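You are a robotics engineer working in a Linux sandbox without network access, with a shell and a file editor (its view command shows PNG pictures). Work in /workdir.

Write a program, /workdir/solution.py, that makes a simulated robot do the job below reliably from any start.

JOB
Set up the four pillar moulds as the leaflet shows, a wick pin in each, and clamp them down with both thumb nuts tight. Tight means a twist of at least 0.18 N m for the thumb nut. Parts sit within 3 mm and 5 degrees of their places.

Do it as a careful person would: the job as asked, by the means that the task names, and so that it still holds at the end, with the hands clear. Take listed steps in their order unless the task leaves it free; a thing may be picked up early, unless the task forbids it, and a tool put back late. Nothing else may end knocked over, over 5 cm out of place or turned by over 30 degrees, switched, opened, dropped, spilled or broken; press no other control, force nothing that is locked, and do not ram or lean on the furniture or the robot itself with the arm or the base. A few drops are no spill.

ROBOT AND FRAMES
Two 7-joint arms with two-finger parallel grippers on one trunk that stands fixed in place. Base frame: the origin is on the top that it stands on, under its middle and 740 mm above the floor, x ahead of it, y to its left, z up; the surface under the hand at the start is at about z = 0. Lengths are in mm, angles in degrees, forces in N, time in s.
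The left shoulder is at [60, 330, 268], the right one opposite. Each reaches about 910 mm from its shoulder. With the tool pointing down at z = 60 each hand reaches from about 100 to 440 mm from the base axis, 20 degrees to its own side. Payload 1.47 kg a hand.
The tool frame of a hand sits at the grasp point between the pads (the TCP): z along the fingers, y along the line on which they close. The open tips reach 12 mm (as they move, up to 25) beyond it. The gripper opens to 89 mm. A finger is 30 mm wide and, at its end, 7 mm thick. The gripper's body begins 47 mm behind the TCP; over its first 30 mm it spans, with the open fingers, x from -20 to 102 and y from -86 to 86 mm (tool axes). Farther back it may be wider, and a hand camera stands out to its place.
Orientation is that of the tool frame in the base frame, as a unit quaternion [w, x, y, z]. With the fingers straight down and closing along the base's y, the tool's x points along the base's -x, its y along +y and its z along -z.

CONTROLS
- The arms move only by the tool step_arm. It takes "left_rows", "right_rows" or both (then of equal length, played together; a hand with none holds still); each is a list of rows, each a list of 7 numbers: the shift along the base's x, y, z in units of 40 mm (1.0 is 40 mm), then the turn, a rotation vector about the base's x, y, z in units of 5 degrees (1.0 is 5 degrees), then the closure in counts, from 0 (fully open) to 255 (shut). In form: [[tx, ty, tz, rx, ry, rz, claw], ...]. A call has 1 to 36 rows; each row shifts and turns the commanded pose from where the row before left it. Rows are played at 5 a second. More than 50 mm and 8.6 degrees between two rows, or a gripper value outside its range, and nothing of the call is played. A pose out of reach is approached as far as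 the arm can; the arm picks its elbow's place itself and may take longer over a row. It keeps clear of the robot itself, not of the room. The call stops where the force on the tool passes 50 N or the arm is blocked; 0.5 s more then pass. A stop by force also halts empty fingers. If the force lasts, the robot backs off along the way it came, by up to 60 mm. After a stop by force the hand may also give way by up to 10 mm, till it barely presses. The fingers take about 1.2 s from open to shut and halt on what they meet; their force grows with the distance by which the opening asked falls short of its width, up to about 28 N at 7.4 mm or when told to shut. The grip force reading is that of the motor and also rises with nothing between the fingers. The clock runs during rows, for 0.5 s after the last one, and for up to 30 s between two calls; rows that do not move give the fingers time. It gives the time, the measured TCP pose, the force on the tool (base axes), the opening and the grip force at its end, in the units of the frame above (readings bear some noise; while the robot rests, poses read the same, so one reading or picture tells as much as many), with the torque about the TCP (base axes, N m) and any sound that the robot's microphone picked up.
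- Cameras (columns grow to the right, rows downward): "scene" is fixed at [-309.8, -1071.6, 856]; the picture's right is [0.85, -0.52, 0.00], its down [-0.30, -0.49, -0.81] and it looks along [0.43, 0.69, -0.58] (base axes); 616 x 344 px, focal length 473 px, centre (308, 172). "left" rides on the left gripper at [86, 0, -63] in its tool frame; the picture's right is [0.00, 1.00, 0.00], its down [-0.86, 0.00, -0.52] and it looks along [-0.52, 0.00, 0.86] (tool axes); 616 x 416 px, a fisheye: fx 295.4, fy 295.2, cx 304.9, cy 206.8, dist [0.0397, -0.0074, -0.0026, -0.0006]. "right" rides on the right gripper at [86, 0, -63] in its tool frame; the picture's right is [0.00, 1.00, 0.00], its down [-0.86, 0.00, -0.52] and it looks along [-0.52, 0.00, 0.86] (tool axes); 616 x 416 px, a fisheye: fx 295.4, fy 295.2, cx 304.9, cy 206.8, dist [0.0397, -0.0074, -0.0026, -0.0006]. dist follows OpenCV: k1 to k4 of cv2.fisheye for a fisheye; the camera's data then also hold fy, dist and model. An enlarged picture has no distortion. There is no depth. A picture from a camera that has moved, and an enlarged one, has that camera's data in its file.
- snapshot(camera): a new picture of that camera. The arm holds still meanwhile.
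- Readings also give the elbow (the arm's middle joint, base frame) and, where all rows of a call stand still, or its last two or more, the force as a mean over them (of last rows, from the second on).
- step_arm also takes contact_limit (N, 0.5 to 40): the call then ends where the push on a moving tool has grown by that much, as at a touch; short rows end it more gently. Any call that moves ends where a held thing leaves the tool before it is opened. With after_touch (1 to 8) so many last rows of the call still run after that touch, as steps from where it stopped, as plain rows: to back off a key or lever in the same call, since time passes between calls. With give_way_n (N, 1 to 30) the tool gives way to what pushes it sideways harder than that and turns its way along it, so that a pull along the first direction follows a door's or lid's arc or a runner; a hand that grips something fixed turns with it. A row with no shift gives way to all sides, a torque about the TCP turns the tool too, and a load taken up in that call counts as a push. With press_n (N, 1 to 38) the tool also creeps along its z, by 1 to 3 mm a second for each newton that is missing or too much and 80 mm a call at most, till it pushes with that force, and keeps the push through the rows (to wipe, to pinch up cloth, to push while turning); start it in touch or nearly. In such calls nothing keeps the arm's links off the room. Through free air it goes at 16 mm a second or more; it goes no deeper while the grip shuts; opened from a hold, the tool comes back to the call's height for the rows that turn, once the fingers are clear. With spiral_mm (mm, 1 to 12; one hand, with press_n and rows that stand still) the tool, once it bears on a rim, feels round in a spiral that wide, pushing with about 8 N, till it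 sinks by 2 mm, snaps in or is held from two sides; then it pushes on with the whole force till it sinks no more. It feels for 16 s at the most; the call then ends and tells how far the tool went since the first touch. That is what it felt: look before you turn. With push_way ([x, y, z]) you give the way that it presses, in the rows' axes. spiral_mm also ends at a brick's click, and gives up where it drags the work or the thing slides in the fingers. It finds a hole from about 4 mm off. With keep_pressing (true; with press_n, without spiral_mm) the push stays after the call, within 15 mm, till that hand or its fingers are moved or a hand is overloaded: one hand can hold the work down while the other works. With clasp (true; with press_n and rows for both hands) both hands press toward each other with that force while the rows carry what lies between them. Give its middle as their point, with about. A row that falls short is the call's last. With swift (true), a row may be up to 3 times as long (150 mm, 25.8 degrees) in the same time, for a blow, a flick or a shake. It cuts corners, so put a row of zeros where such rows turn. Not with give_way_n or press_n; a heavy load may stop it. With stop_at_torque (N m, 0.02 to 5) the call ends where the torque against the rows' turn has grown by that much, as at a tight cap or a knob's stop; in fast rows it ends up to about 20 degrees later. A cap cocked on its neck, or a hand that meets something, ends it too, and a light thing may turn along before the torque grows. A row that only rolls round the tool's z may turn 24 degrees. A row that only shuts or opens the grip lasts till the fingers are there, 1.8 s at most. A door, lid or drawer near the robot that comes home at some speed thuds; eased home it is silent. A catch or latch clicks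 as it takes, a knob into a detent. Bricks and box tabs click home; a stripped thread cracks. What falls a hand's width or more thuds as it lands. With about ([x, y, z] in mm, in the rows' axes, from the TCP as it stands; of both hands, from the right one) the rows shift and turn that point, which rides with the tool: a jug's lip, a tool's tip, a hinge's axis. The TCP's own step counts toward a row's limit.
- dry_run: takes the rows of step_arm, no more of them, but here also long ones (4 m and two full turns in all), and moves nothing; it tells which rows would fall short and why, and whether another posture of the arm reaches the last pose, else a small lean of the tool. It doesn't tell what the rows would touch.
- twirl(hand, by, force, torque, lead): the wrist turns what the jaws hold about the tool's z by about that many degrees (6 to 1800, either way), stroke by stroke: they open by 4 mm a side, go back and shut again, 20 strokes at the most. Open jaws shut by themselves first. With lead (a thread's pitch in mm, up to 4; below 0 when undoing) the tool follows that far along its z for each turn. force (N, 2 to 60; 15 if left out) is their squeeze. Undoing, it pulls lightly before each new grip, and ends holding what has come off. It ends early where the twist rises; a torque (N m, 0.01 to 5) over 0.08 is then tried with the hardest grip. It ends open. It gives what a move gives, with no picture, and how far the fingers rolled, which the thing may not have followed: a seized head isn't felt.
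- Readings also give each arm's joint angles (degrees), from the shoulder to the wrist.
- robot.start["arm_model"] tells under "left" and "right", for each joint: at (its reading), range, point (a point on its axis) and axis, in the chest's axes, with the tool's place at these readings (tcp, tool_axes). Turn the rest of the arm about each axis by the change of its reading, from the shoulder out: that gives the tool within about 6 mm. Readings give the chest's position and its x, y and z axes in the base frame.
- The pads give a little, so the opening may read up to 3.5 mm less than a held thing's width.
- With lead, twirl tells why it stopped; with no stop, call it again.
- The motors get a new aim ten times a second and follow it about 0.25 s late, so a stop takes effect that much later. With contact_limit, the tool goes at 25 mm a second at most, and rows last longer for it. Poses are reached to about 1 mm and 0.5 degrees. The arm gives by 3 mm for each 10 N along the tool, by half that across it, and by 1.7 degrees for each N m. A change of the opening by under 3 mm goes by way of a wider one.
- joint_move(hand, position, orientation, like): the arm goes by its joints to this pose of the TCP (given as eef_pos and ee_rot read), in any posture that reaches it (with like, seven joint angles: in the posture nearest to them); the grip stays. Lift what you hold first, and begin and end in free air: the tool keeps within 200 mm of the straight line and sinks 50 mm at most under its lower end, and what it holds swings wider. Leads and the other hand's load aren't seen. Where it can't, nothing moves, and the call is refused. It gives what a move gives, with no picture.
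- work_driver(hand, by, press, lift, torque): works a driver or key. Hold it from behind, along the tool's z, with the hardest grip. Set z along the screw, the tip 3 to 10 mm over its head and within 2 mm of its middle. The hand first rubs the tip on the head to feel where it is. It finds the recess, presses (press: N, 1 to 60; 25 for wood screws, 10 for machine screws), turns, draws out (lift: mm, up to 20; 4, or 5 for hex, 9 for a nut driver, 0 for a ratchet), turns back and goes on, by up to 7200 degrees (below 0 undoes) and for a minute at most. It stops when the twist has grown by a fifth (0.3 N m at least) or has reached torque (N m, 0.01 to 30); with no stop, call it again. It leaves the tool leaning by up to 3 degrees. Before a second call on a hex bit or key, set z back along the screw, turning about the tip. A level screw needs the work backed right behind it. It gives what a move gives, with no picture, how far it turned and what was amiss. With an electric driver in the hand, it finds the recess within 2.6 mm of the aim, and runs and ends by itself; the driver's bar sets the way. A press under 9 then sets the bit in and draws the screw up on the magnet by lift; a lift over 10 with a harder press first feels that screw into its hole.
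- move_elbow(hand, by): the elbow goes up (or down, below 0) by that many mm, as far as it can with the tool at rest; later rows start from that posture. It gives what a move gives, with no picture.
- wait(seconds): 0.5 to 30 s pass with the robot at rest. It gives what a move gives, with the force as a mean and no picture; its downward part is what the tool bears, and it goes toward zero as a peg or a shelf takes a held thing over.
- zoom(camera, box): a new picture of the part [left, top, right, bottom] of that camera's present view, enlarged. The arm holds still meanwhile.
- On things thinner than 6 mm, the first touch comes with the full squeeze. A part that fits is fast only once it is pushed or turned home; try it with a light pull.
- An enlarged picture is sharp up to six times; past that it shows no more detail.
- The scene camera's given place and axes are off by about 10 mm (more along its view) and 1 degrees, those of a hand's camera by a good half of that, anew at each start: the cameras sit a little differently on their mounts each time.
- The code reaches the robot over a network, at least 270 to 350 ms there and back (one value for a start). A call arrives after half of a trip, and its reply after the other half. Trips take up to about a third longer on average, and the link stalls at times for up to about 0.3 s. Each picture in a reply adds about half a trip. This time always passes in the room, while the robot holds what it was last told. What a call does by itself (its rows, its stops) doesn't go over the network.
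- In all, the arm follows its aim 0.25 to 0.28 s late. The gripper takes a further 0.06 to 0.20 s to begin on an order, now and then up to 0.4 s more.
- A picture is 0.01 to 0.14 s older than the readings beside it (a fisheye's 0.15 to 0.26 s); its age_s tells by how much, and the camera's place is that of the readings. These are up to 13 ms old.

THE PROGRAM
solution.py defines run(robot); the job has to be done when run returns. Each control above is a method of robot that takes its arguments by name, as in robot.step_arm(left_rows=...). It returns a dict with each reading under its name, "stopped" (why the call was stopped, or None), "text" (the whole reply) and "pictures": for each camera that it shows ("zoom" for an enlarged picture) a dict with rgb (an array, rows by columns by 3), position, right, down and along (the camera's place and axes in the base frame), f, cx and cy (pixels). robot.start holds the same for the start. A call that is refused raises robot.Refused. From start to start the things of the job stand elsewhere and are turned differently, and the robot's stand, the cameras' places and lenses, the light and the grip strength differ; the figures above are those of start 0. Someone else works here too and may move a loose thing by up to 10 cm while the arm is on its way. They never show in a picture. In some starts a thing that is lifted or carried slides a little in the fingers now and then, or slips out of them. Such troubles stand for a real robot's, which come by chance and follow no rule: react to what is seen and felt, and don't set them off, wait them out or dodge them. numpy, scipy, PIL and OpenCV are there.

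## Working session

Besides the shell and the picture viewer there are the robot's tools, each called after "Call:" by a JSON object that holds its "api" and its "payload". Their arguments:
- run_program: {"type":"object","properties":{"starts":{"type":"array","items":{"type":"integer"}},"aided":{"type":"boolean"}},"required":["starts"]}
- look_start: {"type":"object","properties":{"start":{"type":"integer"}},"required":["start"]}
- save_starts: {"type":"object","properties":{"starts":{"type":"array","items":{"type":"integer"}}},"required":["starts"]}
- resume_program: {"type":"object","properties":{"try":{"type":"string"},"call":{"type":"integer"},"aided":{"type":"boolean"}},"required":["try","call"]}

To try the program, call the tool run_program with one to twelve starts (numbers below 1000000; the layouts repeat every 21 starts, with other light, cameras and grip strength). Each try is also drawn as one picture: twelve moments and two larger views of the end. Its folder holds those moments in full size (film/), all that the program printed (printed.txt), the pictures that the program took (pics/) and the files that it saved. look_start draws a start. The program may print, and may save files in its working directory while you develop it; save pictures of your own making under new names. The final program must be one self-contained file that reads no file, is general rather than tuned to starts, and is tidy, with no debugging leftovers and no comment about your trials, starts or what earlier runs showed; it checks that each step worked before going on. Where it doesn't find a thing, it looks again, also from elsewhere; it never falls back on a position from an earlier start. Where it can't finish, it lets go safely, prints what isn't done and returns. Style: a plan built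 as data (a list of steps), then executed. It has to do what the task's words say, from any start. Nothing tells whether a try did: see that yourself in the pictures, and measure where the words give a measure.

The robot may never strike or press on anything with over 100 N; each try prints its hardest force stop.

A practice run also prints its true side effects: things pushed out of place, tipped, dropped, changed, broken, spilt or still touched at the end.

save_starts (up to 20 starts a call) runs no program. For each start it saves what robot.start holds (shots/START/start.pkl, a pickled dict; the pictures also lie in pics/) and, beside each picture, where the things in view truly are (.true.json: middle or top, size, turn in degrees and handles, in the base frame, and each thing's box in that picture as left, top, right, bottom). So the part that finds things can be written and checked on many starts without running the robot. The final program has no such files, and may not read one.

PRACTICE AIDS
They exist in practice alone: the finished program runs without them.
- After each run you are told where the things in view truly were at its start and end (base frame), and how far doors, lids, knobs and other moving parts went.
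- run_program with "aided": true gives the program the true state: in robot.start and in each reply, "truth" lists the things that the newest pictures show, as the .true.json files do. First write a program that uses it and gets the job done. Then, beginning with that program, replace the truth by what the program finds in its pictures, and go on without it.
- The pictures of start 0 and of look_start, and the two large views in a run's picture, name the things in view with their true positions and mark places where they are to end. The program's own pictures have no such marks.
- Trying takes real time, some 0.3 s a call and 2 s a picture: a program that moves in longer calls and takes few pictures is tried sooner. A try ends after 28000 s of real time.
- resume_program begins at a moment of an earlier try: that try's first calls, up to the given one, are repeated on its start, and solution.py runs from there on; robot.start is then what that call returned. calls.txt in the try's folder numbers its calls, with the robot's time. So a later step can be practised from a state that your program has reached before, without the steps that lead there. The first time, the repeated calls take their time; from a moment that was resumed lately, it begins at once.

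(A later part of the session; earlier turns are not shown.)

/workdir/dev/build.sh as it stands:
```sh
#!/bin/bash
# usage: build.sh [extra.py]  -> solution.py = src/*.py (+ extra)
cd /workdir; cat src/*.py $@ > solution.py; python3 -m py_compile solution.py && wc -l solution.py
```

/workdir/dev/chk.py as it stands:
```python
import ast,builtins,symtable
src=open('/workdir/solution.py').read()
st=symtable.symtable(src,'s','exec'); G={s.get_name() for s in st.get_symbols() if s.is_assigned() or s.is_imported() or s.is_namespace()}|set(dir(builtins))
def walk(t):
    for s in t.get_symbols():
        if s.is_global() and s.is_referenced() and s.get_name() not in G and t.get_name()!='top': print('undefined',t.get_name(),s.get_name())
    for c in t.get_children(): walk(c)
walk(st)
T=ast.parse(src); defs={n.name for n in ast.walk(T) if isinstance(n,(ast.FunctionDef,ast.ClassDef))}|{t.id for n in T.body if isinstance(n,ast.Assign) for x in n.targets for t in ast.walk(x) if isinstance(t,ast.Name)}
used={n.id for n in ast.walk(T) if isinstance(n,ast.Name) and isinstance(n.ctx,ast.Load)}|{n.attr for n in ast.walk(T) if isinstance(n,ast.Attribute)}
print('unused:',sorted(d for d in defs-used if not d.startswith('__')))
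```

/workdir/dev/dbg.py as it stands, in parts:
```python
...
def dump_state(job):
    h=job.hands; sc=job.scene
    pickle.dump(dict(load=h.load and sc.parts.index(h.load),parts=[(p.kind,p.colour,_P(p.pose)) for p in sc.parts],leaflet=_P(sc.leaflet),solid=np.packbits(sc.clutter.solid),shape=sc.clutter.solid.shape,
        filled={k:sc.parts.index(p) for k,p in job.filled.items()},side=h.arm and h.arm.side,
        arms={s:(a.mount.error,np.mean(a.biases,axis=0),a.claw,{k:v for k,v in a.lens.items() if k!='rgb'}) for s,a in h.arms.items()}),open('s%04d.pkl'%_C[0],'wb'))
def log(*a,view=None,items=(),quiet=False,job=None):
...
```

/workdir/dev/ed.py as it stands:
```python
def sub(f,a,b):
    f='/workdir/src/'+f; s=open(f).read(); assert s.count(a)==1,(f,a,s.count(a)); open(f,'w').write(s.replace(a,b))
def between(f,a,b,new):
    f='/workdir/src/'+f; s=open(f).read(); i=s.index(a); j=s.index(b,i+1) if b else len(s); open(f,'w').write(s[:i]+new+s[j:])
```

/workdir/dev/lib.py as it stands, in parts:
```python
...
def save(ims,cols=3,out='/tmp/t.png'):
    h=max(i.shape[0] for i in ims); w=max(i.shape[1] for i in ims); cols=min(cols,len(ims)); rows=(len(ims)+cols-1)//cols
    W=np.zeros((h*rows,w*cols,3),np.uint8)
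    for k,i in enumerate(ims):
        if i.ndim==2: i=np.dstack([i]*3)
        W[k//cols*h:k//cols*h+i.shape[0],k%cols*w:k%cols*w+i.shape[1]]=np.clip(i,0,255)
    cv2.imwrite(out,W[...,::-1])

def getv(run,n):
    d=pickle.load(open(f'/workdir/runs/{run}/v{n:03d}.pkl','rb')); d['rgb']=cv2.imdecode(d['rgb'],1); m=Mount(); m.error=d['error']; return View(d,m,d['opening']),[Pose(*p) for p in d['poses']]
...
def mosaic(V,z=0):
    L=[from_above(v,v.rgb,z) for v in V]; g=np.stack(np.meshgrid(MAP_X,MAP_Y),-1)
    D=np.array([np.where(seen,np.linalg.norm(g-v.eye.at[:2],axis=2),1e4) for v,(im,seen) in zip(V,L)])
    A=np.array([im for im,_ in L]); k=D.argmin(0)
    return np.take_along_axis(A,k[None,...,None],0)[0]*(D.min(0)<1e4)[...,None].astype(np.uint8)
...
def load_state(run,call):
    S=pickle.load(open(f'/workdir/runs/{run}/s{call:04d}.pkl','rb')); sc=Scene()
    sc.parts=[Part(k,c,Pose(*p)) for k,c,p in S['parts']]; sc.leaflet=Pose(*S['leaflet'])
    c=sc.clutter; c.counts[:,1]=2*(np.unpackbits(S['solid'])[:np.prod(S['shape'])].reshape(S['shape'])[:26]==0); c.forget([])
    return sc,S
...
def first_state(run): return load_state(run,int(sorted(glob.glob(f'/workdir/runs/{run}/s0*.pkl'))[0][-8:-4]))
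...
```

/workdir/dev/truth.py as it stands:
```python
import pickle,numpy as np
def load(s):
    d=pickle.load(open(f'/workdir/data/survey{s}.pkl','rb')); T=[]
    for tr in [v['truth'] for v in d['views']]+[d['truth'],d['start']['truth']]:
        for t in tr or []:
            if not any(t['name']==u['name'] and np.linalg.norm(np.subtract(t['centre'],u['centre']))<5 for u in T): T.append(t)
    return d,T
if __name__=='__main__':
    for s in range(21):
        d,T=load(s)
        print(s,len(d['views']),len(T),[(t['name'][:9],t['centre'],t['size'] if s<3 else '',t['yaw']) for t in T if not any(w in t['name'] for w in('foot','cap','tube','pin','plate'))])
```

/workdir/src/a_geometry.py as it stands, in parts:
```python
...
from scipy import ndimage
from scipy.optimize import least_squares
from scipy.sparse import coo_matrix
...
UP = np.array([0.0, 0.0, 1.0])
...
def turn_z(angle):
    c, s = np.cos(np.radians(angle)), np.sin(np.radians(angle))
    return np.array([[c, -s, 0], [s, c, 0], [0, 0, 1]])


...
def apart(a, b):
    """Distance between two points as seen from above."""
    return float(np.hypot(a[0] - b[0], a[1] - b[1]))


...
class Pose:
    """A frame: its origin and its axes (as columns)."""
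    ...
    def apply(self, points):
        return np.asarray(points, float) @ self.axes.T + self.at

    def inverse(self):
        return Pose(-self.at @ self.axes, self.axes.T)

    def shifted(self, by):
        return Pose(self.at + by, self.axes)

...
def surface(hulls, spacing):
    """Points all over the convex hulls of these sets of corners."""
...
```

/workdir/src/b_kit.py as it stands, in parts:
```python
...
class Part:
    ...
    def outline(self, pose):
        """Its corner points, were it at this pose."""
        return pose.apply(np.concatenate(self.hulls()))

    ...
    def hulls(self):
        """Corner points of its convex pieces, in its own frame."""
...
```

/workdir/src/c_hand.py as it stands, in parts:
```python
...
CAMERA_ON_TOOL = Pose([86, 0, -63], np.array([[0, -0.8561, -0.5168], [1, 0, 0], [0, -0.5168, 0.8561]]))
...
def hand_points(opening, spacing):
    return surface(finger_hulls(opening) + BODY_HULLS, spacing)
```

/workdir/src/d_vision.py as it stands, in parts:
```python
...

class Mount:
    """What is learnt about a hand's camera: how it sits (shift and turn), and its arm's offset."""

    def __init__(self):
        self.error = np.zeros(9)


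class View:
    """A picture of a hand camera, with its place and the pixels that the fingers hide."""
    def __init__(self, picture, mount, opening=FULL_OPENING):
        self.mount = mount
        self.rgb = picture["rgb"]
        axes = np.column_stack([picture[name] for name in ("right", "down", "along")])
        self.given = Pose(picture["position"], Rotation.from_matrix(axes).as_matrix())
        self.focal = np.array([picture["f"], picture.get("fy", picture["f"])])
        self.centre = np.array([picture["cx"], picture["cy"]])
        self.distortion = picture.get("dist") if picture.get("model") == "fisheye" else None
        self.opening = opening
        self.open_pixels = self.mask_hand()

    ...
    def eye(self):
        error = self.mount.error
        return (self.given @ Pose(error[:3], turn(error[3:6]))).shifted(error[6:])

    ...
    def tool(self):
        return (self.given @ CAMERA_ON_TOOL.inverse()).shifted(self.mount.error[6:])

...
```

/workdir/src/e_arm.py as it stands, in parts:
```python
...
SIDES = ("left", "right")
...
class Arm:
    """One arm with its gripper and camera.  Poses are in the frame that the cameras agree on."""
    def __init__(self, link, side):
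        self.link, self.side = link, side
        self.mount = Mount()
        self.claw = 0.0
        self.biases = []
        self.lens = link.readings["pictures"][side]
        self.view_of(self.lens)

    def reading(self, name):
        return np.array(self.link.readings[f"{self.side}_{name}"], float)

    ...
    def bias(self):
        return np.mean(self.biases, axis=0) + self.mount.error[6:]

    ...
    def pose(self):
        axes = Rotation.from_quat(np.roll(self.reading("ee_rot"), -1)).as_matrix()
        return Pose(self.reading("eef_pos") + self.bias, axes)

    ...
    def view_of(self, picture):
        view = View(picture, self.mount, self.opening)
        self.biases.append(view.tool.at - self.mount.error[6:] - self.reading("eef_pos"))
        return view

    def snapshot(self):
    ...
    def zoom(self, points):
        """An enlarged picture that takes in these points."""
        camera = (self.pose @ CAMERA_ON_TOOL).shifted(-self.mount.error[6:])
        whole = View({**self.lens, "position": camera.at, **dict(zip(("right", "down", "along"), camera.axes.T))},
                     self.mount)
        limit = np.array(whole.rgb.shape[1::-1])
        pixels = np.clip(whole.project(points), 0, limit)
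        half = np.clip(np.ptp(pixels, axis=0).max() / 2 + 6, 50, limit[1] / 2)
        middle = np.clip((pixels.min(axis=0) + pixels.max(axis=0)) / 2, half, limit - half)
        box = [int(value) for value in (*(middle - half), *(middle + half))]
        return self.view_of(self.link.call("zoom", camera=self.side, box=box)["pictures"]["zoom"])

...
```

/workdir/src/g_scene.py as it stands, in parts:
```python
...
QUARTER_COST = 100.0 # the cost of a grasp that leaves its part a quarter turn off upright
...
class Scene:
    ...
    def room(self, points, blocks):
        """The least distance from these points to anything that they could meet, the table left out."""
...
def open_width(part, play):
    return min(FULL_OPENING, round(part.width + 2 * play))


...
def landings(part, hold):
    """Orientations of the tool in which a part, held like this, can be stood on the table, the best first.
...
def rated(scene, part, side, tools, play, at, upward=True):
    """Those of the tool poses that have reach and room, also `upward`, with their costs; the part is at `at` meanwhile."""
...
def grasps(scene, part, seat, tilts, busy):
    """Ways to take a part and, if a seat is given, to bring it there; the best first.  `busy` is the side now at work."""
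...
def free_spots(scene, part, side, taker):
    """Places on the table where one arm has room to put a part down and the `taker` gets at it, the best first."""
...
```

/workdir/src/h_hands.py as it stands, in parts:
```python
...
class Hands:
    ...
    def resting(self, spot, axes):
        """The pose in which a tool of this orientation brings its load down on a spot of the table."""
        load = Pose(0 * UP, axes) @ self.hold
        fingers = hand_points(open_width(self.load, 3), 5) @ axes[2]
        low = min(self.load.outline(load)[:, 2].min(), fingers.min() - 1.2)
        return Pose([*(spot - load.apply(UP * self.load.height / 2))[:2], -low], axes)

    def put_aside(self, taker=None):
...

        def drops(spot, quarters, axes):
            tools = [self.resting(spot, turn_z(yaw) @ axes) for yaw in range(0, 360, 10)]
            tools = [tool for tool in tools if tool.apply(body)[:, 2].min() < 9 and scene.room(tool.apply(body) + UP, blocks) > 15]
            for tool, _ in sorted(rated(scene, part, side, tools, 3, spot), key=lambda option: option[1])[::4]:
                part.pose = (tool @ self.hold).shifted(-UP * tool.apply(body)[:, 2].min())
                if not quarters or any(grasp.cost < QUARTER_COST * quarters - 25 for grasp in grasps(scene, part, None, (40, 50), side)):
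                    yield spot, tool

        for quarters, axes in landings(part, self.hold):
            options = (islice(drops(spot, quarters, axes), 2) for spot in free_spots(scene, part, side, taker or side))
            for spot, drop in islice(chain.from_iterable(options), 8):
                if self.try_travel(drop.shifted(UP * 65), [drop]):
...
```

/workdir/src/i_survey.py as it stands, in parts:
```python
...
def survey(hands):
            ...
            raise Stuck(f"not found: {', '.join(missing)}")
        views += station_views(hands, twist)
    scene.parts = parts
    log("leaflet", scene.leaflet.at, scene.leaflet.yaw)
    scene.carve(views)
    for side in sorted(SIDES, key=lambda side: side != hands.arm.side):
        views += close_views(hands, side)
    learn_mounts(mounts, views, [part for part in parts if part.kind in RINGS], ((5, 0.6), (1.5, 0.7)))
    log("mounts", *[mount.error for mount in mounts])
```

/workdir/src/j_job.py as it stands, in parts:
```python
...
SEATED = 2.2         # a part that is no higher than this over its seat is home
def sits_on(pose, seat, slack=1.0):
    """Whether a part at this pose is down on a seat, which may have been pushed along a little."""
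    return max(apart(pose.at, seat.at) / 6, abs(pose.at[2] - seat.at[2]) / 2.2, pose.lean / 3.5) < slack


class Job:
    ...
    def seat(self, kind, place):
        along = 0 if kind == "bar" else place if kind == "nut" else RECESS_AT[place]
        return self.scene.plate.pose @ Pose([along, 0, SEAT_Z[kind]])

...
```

```bash
cd /workdir && cat > /tmp/a.py <<'E'
exec(open('/workdir/dev/lib.py').read())
sc,S=load_state('031_start147',1138)
part=[p for p in sc.parts if str(p)=='green cap'][0]
v,P=getv('031_start147',188); hold=v.tool.inverse()@P[0]; print(hold.at,hold.lean)
body, blocks = hold.apply(surface(part.hulls(), 8)), sc.blocks([part])
def resting(spot,axes):
    load = Pose(0 * UP, axes) @ hold
    fingers = hand_points(open_width(part, 3), 5) @ axes[2]
    low = min(part.outline(load)[:, 2].min(), fingers.min() - 1.2)
    return Pose([*(spot - load.apply(UP * part.height / 2))[:2], -low], axes)
for q,axes in landings(part,hold):
    for spot in free_spots(sc,part,'right','right')[:4]:
        tools=[resting(spot,turn_z(y)@axes) for y in range(0,360,10)]
        print(q,spot,tools[0].apply(body)[:,2].min(),max(sc.room(t.apply(body)+UP,blocks) for t in tools),len(rated(sc,part,'right',tools,3,spot)),tools[0].apply(hand_points(open_width(part,0),5))[:,2].min())
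E
python3 /tmp/a.py
```

```text
[ 3.57 -0.22 25.11] 176.17931779409645
0 [184. -80.   0.] 3.552713678800501e-15 30.0 0 0.9342050104111941
0 [ 168. -112.    0.] 3.552713678800501e-15 30.0 0 0.9342050104111941
0 [184. -32.   0.] 3.552713678800501e-15 30.0 0 0.9342050104111941
0 [184.  16.   0.] 3.552713678800501e-15 30.0 0 0.9342050104111941
```

```bash
cd /workdir && cat > /tmp/e.py <<'E'
exec(open('/workdir/dev/ed.py').read())
sub('d_vision.py','''    """What is learnt about a hand's camera: how it sits (shift and turn), and its arm's offset."""

    def __init__(self):
        self.error = np.zeros(9)
''','''    """What is learnt about a hand's camera."""

    def __init__(self):
        self.place = CAMERA_ON_TOOL      # where its pictures say that it sits on the tool
        self.error = np.zeros(9)         # how far they are off (shift and turn), and its arm's offset
''')
sub('d_vision.py','(self.given @ CAMERA_ON_TOOL.inverse())','(self.given @ self.mount.place.inverse())')
sub('e_arm.py','''        self.biases = []
''','''        self.offsets, self.offset = [], 0 * UP       # from the tool's reading to where the pictures have it
''')
sub('e_arm.py','np.mean(self.biases, axis=0) + self.mount.error[6:]','self.offset + self.mount.error[6:]')
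sub('e_arm.py','''        view = View(picture, self.mount, self.opening)
        self.biases.append(view.tool.at - self.mount.error[6:] - self.reading("eef_pos"))
        return view
''','''        """Take in a new picture.  Of its place's offset from the readings, a part turns with the tool and is the camera's."""
        tool = camera_pose(picture) @ CAMERA_ON_TOOL.inverse()
        self.offsets.append(np.column_stack([np.eye(3), tool.axes, tool.at - self.reading("eef_pos")]))
        rows = np.vstack([*self.offsets / np.sqrt(len(self.offsets)), 0.25 * np.eye(7)[3:6]])
        most = np.array([2, 2, 0.6, 30, 30, 30])
        self.offset, shift = lsq_linear(rows[:, :6], rows[:, 6], (-most, most)).x.reshape(2, 3)
        self.mount.place = CAMERA_ON_TOOL.shifted(shift)
        return View(picture, self.mount, self.opening)
''')
sub('e_arm.py','camera = (self.pose @ CAMERA_ON_TOOL).shifted','camera = (self.pose @ self.mount.place).shifted')
sub('d_vision.py','''        axes = np.column_stack([picture[name] for name in ("right", "down", "along")])
        self.given = Pose(picture["position"], Rotation.from_matrix(axes).as_matrix())
''','''        self.given = camera_pose(picture)
''')
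sub('d_vision.py','''class Mount:''','''def camera_pose(picture):
    axes = np.column_stack([picture[name] for name in ("right", "down", "along")])
    return Pose(picture["position"], Rotation.from_matrix(axes).as_matrix())


class Mount:''')
sub('a_geometry.py','import least_squares','import least_squares, lsq_linear')
sub('h_hands.py','''        fingers = hand_points(open_width(self.load, 3), 5) @ axes[2]
''','''        fingers = np.vstack([hand_points(open_width(self.load, play), 5) for play in (0, 3)]) @ axes[2]
''')
sub('h_hands.py','''        def drops(spot, quarters, axes):
            tools = [self.resting(spot, turn_z(yaw) @ axes) for yaw in range(0, 360, 10)]
            tools = [tool for tool in tools if tool.apply(body)[:, 2].min() < 9 and scene.room(tool.apply(body) + UP, blocks) > 15]
            for tool, _ in sorted(rated(scene, part, side, tools, 3, spot), key=lambda option: option[1])[::4]:
                part.pose = (tool @ self.hold).shifted(-UP * tool.apply(body)[:, 2].min())
                if not quarters or any(grasp.cost < QUARTER_COST * quarters - 25 for grasp in grasps(scene, part, None, (40, 50), side)):
                    yield spot, tool

        for quarters, axes in landings(part, self.hold):
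            options = (islice(drops(spot, quarters, axes), 2) for spot in free_spots(scene, part, side, taker or side))
''','''        def can_be_righted(quarters):
            return any(grasp.cost < QUARTER_COST * quarters - 25 for grasp in grasps(scene, part, None, (40, 50), side))

        def drops(spot, quarters, axes, choosy):
            tools = [self.resting(spot, turn_z(yaw) @ axes) for yaw in range(0, 360, 10)]
            fall = tools[0].apply(body)[:, 2].min()
            tools = [tool for tool in tools if fall < (9 if choosy else 20) and scene.room(tool.apply(body) + UP, blocks) > 15]
            for tool, _ in sorted(rated(scene, part, side, tools, 3, spot), key=lambda option: option[1])[::4]:
                part.pose = (tool @ self.hold).shifted(-UP * fall)
                if not (choosy and quarters) or can_be_righted(quarters):
                    yield spot, tool

        for choosy, (quarters, axes) in product((True, False), landings(part, self.hold)):
            options = (islice(drops(spot, quarters, axes, choosy), 2) for spot in free_spots(scene, part, side, taker or side))
''')
E
python3 /tmp/e.py; sed -i 's/np.mean(a.biases,axis=0)/a.offset/; s/log("mounts", \*\[mount.error for mount in mounts\])/XX/' dev/dbg.py; sed -i 's/log("mounts", \*\[mount.error for mount in mounts\])/log("mounts", *[mount.error for mount in mounts], *[mount.place.at for mount in mounts], *[arm.offset for arm in hands.arms.values()])/' src/i_survey.py
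cat > /tmp/a.py <<'E'
exec(open('/workdir/dev/lib.py').read())
for s in range(21):
  for t in ([0,0,0],[-2.85,0,4.7]) if s in (3,14) else ([0,0,0],):
    d,T=load(s); out=[]
    for side in SIDES:
        def mv(p):
            p=dict(p); p['position']=np.array(p['position'])+(camera_pose(p)@CAMERA_ON_TOOL.inverse()).axes@t; return p
        st=dict(d['start']); st['pictures']={side:mv(st['pictures'][side])}
        link=types.SimpleNamespace(readings=st); arm=Arm(link,side); first=arm.mount.place.at-CAMERA_ON_TOOL.at
        for v in d['views']:
            if v['hand']==side: link.readings={side+'_eef_pos':v['pos'],side+'_grip_width':89}; arm.view_of(mv(v['pic']))
        out+=[first.round(1),arm.mount.place.at-CAMERA_ON_TOOL.at,arm.offset,'|']
    print(s,*out)
E
python3 /tmp/a.py; grep -n -A14 "== yellow tube" runs/031_start148/log.txt | cut -c1-200 | head -40
```

```text
0 [0. 0. 0.] [ 0.14  0.07 -0.02] [0.79 0.64 0.56] | [ 0. -0.  0.] [ 0.19 -0.    0.  ] [ 0.44  0.2  -0.29] |
1 [ 0. -0.  0.] [ 0.11 -0.02  0.06] [-0.7  -0.99  0.54] | [0. 0. 0.] [ 0.11 -0.03 -0.1 ] [-0.29 -0.31 -0.39] |
2 [ 0. -0.  0.] [ 0.08 -0.09 -0.09] [ 1.48 -0.59  0.55] | [0.  0.  0.2] [0.09 0.1  0.04] [ 0.75 -0.4  -0.46] |
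3 [ 0. -0.  0.] [ 0.08 -0.13 -0.13] [-0.17 -1.02  0.36] | [-0. -0.  0.] [ 0.1  -0.08 -0.11] [-0.36 -0.42 -0.43] |
3 [-0.4 -0.   3.6] [-2.34 -0.12  3.44] [-0.12 -1.01 -0.6 ] | [-0.3 -0.   4.4] [-2.54 -0.09  4.16] [-0.34 -0.42 -0.6 ] |
4 [ 0. -0.  0.] [ 0.14 -0.1  -0.18] [0.14 0.84 0.31] | [0. 0. 0.] [ 0.07 -0.19  0.05] [ 0.06  0.32 -0.28] |
5 [-0.  0. -0.] [ 0.09  0.02 -0.06] [ 0.81 -1.14  0.6 ] | [-0. -0.  0.] [0.24 0.04 0.03] [ 0.31 -0.65 -0.6 ] |
6 [0. 0. 0.] [0.05 0.08 0.12] [-0.14 -1.04  0.6 ] | [-0.  0.  0.] [ 0.14 -0.02 -0.02] [-0.14 -0.51 -0.39] |
7 [ 0. -0.  0.] [ 0.06 -0.08 -0.25] [ 1.63 -0.52  0.58] | [0. 0. 0.] [ 0.13 -0.1   0.07] [ 0.8  -0.27 -0.6 ] |
8 [-0.   0.  -0.1] [ 0.21  0.02 -0.12] [ 1.46 -0.23  0.6 ] | [-0.  -0.   0.2] [0.18 0.05 0.07] [ 0.59 -0.17 -0.5 ] |
9 [-0.   0.  -0.2] [ 0.1  -0.11 -0.04] [-1.51 -0.11  0.47] | [0. 0. 0.] [ 0.1  -0.02 -0.06] [-0.65  0.07 -0.6 ] |
10 [-0. -0. -0.] [-0.04 -0.06 -0.26] [-0.79  0.87  0.45] | [0.  0.  0.1] [ 0.04  0.13 -0.02] [-0.34  0.67 -0.6 ] |
11 [ 0. -0.  0.] [ 0.05 -0.11 -0.21] [ 0.4  -1.33  0.47] | [-0.  -0.   0.4] [ 0.19  0.   -0.12] [-0.14 -0.48 -0.55] |
12 [0. 0. 0.] [-0.01 -0.04 -0.06] [1.27 0.49 0.39] | [ 0.  -0.   0.1] [ 0.12 -0.02  0.11] [ 0.59  0.35 -0.46] |
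13 [ 0. -0.  0.] [ 0.17 -0.05  0.03] [-1.28 -0.86  0.51] | [0. 0. 0.] [ 0.15 -0.05  0.05] [-0.6  -0.29 -0.44] |
14 [ 0. -0.  0.] [ 0.22  0.01 -0.04] [ 1.37 -0.15  0.52] | [0.  0.  0.4] [ 1.23 -0.09  0.47] [ 0.8  -0.14 -0.6 ] |
14 [-1.8  0.   3.4] [-2.16  0.02  3.39] [ 1.44 -0.15 -0.6 ] | [-0.4  0.   4.8] [-1.45 -0.09  4.89] [ 0.82 -0.14 -0.6 ] |
15 [0. 0. 0.] [ 0.06  0.08 -0.04] [-0.09  0.87  0.36] | [0. 0. 0.] [ 0.08  0.09 -0.05] [ 0.06  0.49 -0.37] |
16 [-0.   0.  -0.2] [ 0.17 -0.17  0.05] [-0.9  -0.27  0.6 ] | [ 0. -0.  0.] [-0.09 -0.04 -0.2 ] [-0.19  0.32 -0.57] |
17 [-0.  -0.  -0.2] [ 0.14  0.06 -0.15] [-0.61 -1.44  0.6 ] | [0.  0.  0.1] [0.2  0.01 0.04] [-0.48 -0.61 -0.6 ] |
18 [-0.  -0.  -0.1] [0.12 0.01 0.  ] [-0.76 -1.43  0.6 ] | [ 0. -0.  0.] [0.11 0.06 0.08] [-0.47 -0.69 -0.6 ] |
19 [0. 0. 0.] [-0.01  0.05 -0.22] [ 0.83 -0.77  0.6 ] | [ 0. -0.  0.] [ 0.01 -0.12 -0.05] [ 0.3  -0.54 -0.36] |
20 [0. 0. 0.] [ 0.11 -0.18 -0.01] [-0.82  0.1   0.48] | [0. 0. 0.] [ 0.03 -0.01 -0.09] [-0.44  0.39 -0.39] |
194:== yellow tube left 0.9 0.0 -20.0 0.0 844.3 [-89. -22.  68. 140.  26.  52. 120.] 
195-see yellow tube [-0.57 -0.03  0.  ] 0.91 [082]
196-grip 40.8 27.6 [-0.07 -0.47 -0.11] [0.6 0.1 0.3] 
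197-stopped stopped in row 8 (left hand): the held thing left the tool; the commanded pose is now the measured one None 
198-TROUBLE the left arm did not get through (stopped in row 8 (left hand): the held thing left the tool; the commanded pose is now the measured one) 
199-station left [083]
200-station left [084]
201-station left [085]
202-station left [086]
203-plate [394.79 105.67   0.  ] -96.11 0.94 0.94 418 0.55 
204-again ['yellow tube'] 
205-likely yellow tube [409.86 523.32  20.71] 90.0 0.87 1.0 
206-likely yellow tube [395.77 130.86  29.32] 90.0 0.61 0.91 
207-likely yellow tube [378.05 -17.52  32.1 ] 90.0 0.55 0.92 
208-likely yellow tube [418.76 519.26  18.14] 90.0 0.46 1.0 
--
216:== yellow tube left 51.49 0.0 -111.42 40.0 945.2 [-74. -30.  56. 162. -38.  11.  88.] 
217-see yellow tube [-0.42  0.61  0.  ] 0.92 [090]
218-see yellow tube [ 0.1  -0.41  0.  ] 0.84 [091]
219-grip 40.5 28.1 [ 0.11  0.17 -1.45] [-0.5 -0.3  0.2] 
220-hold [-0.63 -0.    1.35] [ 0.   -1.38  0.  ] 0.87 0.87 [092]
221-down [0.08 0.42 0.05] 0.07 [-0.6  0.8  0.5] 
222:== yellow tube left 0.42 0.0 -90.0 0.0 981.6 [-35. -20.  26. 151.  12.  48.  71.] 
223-see yellow tube [0.25 0.65 0.  ] 0.94 [093]
224-grip 41.5 26.9 [0.3  0.59 0.29] [ 0.8  0.  -0.7] 
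225-hold [-0.59 -0.01  0.03] [ 0.    0.02 -0.  ] 0.95 0.95 [094]
226-seat [ 0.05 -0.32  0.  ] 0.92 128 [095]
227-ready [ 0.55 -0.28  0.47] [-0.16  0.08  0.04] 
228-touch [-0.75  0.42 -0.03] [0.4 0.7 0.2] 
229-check [-0.89 -0.43 -0.49] 0.18 0.99 [096]
230-STEP set in the tube of the green mould call 534 t=1012
231-== green tube left 30.24 0.0 90.0 20.0 1020.4 [ 59. -65.  30. 172.  19.  90. -25.] 
232-see green tube [ 0.71 -1.09  0.  ] 0.86 [097]
233-grip 35.8 27.7 [-0.42 -0.46  0.32] [0.2 0.3 0.4] 
234-hold [-1.03 -0.03  0.46] [-0.    0.01 -0.  ] 0.99 0.99 [098]
235-seat [0.14 0.28 0.  ] 0.74 145 [099]
236-ready [ 0.03 -0.64  0.01] [-0.25  0.02  0.14] 
```

View /workdir/runs/031_start148/film.png

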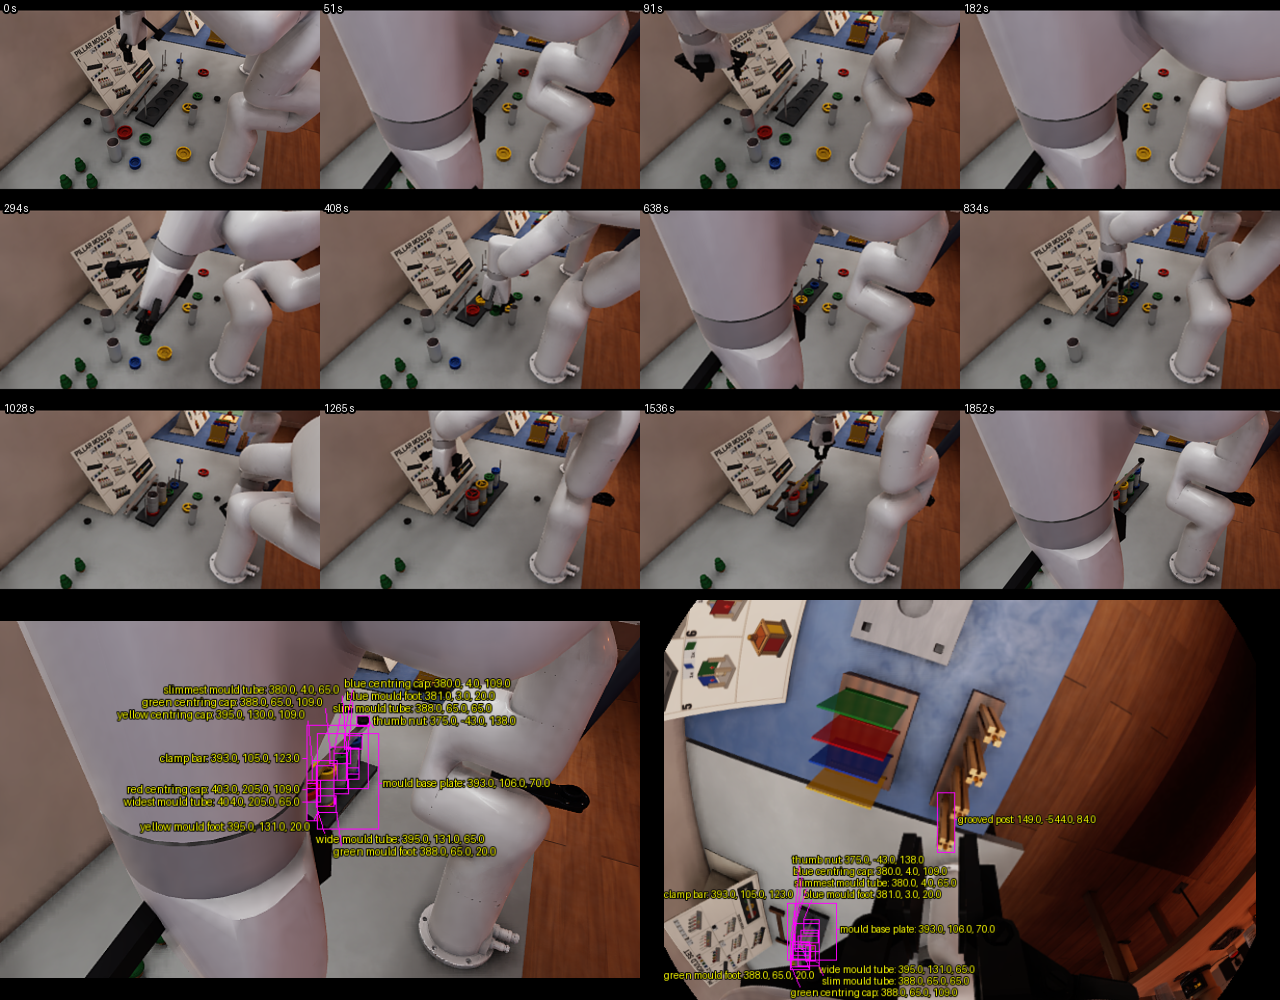

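```bash
cd /workdir && grep -n -B6 -A3 "held thing" runs/031_start148/joints.txt | cut -c1-150; cat > /tmp/a.py <<'E'
exec(open('/workdir/dev/lib.py').read())
run='031_start148'
sc,S=first_state(run)
V=[getv(run,n)[0] for n in range(1,17)]; W=[getv(run,n)[0] for n in range(83,87)]
def m(V): return mosaic(V).transpose(1,0,2)[::-1,::-1][60:400,0:420]
save([cv2.resize(m(V),None,fx=1.5,fy=1.5),cv2.resize(m(W),None,fx=1.5,fy=1.5)],2)
E
python3 /tmp/a.py; grep -h "held thing" runs/029*/joints.txt runs/03*/joints.txt | cut -c1-130 | sed 's/|.*| stopped/|/' | head -50
```

```text
205-318 590 step_arm left | 389 -94 133 | 61 19 -10 110 4 52 129 | 133 209 530 | -1 0 -1 w19 | 
206-319 592 step_arm left | 388 -93 132 | 61 19 -10 110 4 52 129 | 133 209 530 | 0 1 -1 w19 | 
207-320 593 step_arm left | 388 -93 132 | 62 18 -10 110 4 52 130 | 135 211 530 | 0 -0 -0 w19 | 
208-321 596 step_arm left | 388 -93 80 | 61 24 -9 112 5 45 128 | 150 190 516 | 0 0 -1 w19 | 
209-322 598 step_arm left | 388 -93 80 | 61 23 -9 112 5 45 128 | 150 190 516 | 0 1 1 w5 | 
210-323 600 step_arm left | 388 -94 92 | 61 22 -9 112 5 46 129 | 144 194 522 | -1 1 0 w5 | 
211:325 602 step_arm left | 447 -80 129 | 56 24 -11 102 6 54 126 | 160 198 513 | 2 0 0 w0 | stopped in row 7 (left hand): the held thing left the tool
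212-326 604 step_arm left | 446 -81 129 | 56 24 -11 102 6 54 126 | 158 196 515 | 1 0 0 w14 | 
213-327 605 step_arm left | 447 -81 150 | 56 23 -11 101 5 57 126 | 158 202 521 | -0 1 -1 w14 | 
214-328 606 step_arm left | 447 -82 200 | 56 20 -11 96 4 65 127 | 156 212 527 | 0 0 -0 w14 | 
--
292-444 844 step_arm left | 425 458 141 | -89 -22 68 140 26 52 120 | 105 237 547 | -1 -0 0 w56 | 
293-446 846 step_arm left | 426 458 120 | -91 -19 72 142 25 47 122 | 112 250 550 | 0 -0 -1 w56 | 
294-447 847 step_arm left | 424 458 119 | -91 -19 72 142 25 46 122 | 112 248 548 | -1 0 0 w56 | 
295-448 850 step_arm left | 424 457 86 | -102 -12 84 144 20 38 126 | 122 285 560 | 0 -0 0 w56 | 
296-449 851 step_arm left | 425 457 86 | -102 -12 84 144 20 38 126 | 122 285 560 | 1 0 0 w41 | 
297-450 853 step_arm left | 425 457 98 | -97 -15 78 144 22 41 124 | 118 274 555 | 0 0 -1 w41 | 
298:452 856 step_arm left | 367 400 138 | -67 -38 54 154 37 57 112 | 37 168 516 | 0 0 -1 w0 | stopped in row 8 (left hand): the held thing left the to
299-453 857 step_arm left | 367 401 139 | -68 -38 54 154 37 57 112 | 38 168 520 | -0 0 0 w14 | 
300-454 858 step_arm left | 367 400 159 | -66 -41 51 152 36 61 112 | 29 162 513 | 0 0 1 w14 | 
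301-455 859 step_arm left | 366 401 201 | -66 -44 46 147 32 69 112 | 24 155 506 | 0 0 0 w14 | 
140 288 step_arm left | in row 17 (left hand): the held thing 
213 426 step_arm left | in row 20 (left hand): the held thin
309 610 step_arm left | in row 7 (left hand): the held thing
538 1055 step_arm right | in row 16 (right hand): the held t
202 417 step_arm left | in row 7 (left hand): the held thing
183 365 step_arm left | in row 26 (left hand): the held thing 
403 791 step_arm left | in row 11 (left hand): the held th
439 798 step_arm right | in row 12 (right hand): the hel
391 780 step_arm left | in row 17 (left hand): the held th
113 255 step_arm left | in row 7 (left hand): the held thing le
584 1089 step_arm right | in row 11 (right hand): the held 
558 1146 step_arm right | in row 12 (right hand): the hel
608 1264 step_arm left | in row 11 (left hand): the held th
981 1982 step_arm right | in row 11 (right hand): the h
325 602 step_arm left | in row 7 (left hand): the held thi
452 856 step_arm left | in row 8 (left hand): the held t
567 940 step_arm left | in row 10 (left hand): the held thing
236 418 step_arm left | in row 9 (left hand): the held thi
719 1255 step_arm right | in row 11 (right hand): the hel
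231 456 step_arm left | in row 1 (left hand): the held
450 880 step_arm left | in row 10 (left hand): the held thi
553 1097 step_arm left | in row 11 (left hand): the h
624 1250 step_arm right | in row 11 (right hand): the h
160 309 step_arm left | in row 7 (left hand): the held thin
260 480 step_arm left | in row 11 (left hand): the held thin
188 362 step_arm left | in row 8 (left hand): the held thin
517 927 step_arm left | in row 8 (left hand): the held 
```

View /tmp/t.png

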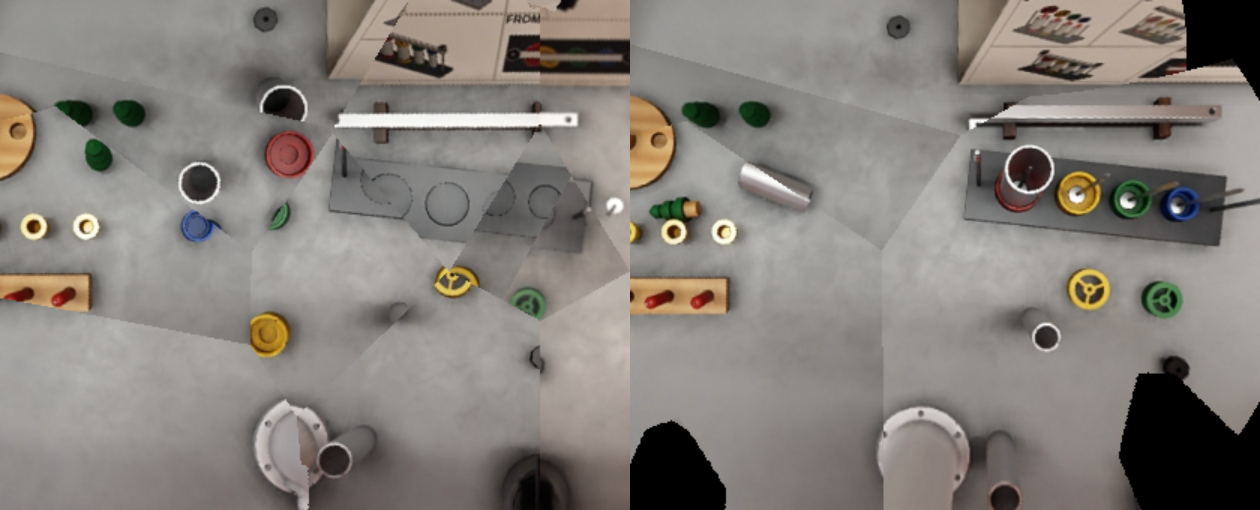

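```bash
cd /workdir; for s in 165 170 153 158; do echo "#### $s"; grep -v "^dry\|^station\|^elbow\|^likely" runs/031_start$s/log.txt | grep -B5 -A3 "TROUBLE the pin" | cut -c1-130; done
```

```text
#### 165
== pin left 0.44 0.0 -240.0 0.0 659.1 [52. 46.  8. 65. -6. 69.  1.] 
see pin [0.46 1.01 0.  ] 0.81 [065]
grip 4.7 26.1 [-0.23  0.7   1.12] [ 0.3 -0.1 -0.3] 
swing [ 5.24 -0.18 -0.05] 0.5 [066]
hold [-0.02 -0.06 13.04] [-0. -0.  0.] 0.29 0.95 [067]
TROUBLE the pin does not sit well in the fingers 
TROUBLE the pin is not where it was 
plate [386.25  89.21   0.  ] -86.98 0.9 0.91 480 2.08 
again ['pin'] 
study pin [238.89 149.29  11.68] 115.99 94.83 0.9 1.0 [072]
#### 170
touch [0.7  0.01 4.  ] [-0.1 -0.2  1.2] 
press 0.2 [0.2 1.7 2.8] 
check [-0.44  0.55 -3.12] 0.34 0.92 [062]
check [-0.44  0.55 -3.12] 0.34 0.92 
check [ 0.6   1.06 -2.3 ] 0.37 0.82 [063]
TROUBLE the pin is not on its seat 
STEP set in the pin of the yellow mould call 370 t=682
== pin left 3.03 0.0 -150.0 0.0 693.5 [ 26. -27.  25. 157.  16.  50.  69.] 
see pin [-2.03 -1.32  0.  ] 0.95 [064]
#### 153
== pin left 0.34 0.0 -170.0 0.0 546.4 [ 68.  34. -23.  87.  14.  62.  52.] 
see pin [-0.18  0.19  0.  ] 0.83 [054]
grip 5.0 26.6 [-0.49  0.06 -1.1 ] [-0.3 -0.2  0.1] 
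swing [ 4.21 -0.39 -0.04] 0.48 [055]
hold [ 0.05 -0.29 10.84] [-0.  0. -0.] 0.33 0.91 [056]
TROUBLE the pin does not sit well in the fingers 
swing [-0.17  0.06  0.  ] 0.97 [057]
down [1.53 0.16 1.25] 1.25 [-0.5 -0.4  1.1] 
STEP set in the pin of the red mould call 307 t=603
#### 158
== pin right 0.91 0.0 -70.0 0.0 669.8 [  5. -11.  18. 142.   5.  48. -91.] 
see pin [-0.65  0.54  0.  ] 0.78 [064]
grip 5.0 21.1 [-0.57  0.2  -1.57] [-0.5  0.2 -0.3] 
swing [4.62 0.07 0.05] 0.47 [065]
hold [ 0.02 -0.03 11.02] [-0.  0. -0.] 0.29 0.9 [066]
TROUBLE the pin does not sit well in the fingers 
swing [-0.16 -0.04 -0.  ] 0.97 [067]
down [0.7  0.23 1.38] 1.37 [-0.8  0.8  1.1] 
STEP set in the pin of the green mould call 382 t=714
```

```bash
cd /workdir && cat > /tmp/e.py <<'E'
exec(open('/workdir/dev/ed.py').read())
sub('j_job.py','''    return max(apart(pose.at, seat.at) / 6, abs(pose.at[2] - seat.at[2]) / 2.2, pose.lean / 3.5) < slack
''','''    over = pose.at[2] - seat.at[2]
    return max(apart(pose.at, seat.at) / 6, over / SEATED, -over / 3.6, pose.lean / 3.5) < slack
''')
E
python3 /tmp/e.py; dev/build.sh dev/dbg.py; python3 dev/chk.py; rm -rf runs/*/pics/*; du -sh runs; df -h /workdir | tail -1; rm -rf runs/025_* runs/026_* ; du -sh runs; mkdir -p bak/src_032 && cp src/*.py bak/src_032/
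```

```text
2554 solution.py
unused: ['run']
2.4G	runs
/dev/vda        252G  4.2G   78G   6% /
1.6G	runs
```

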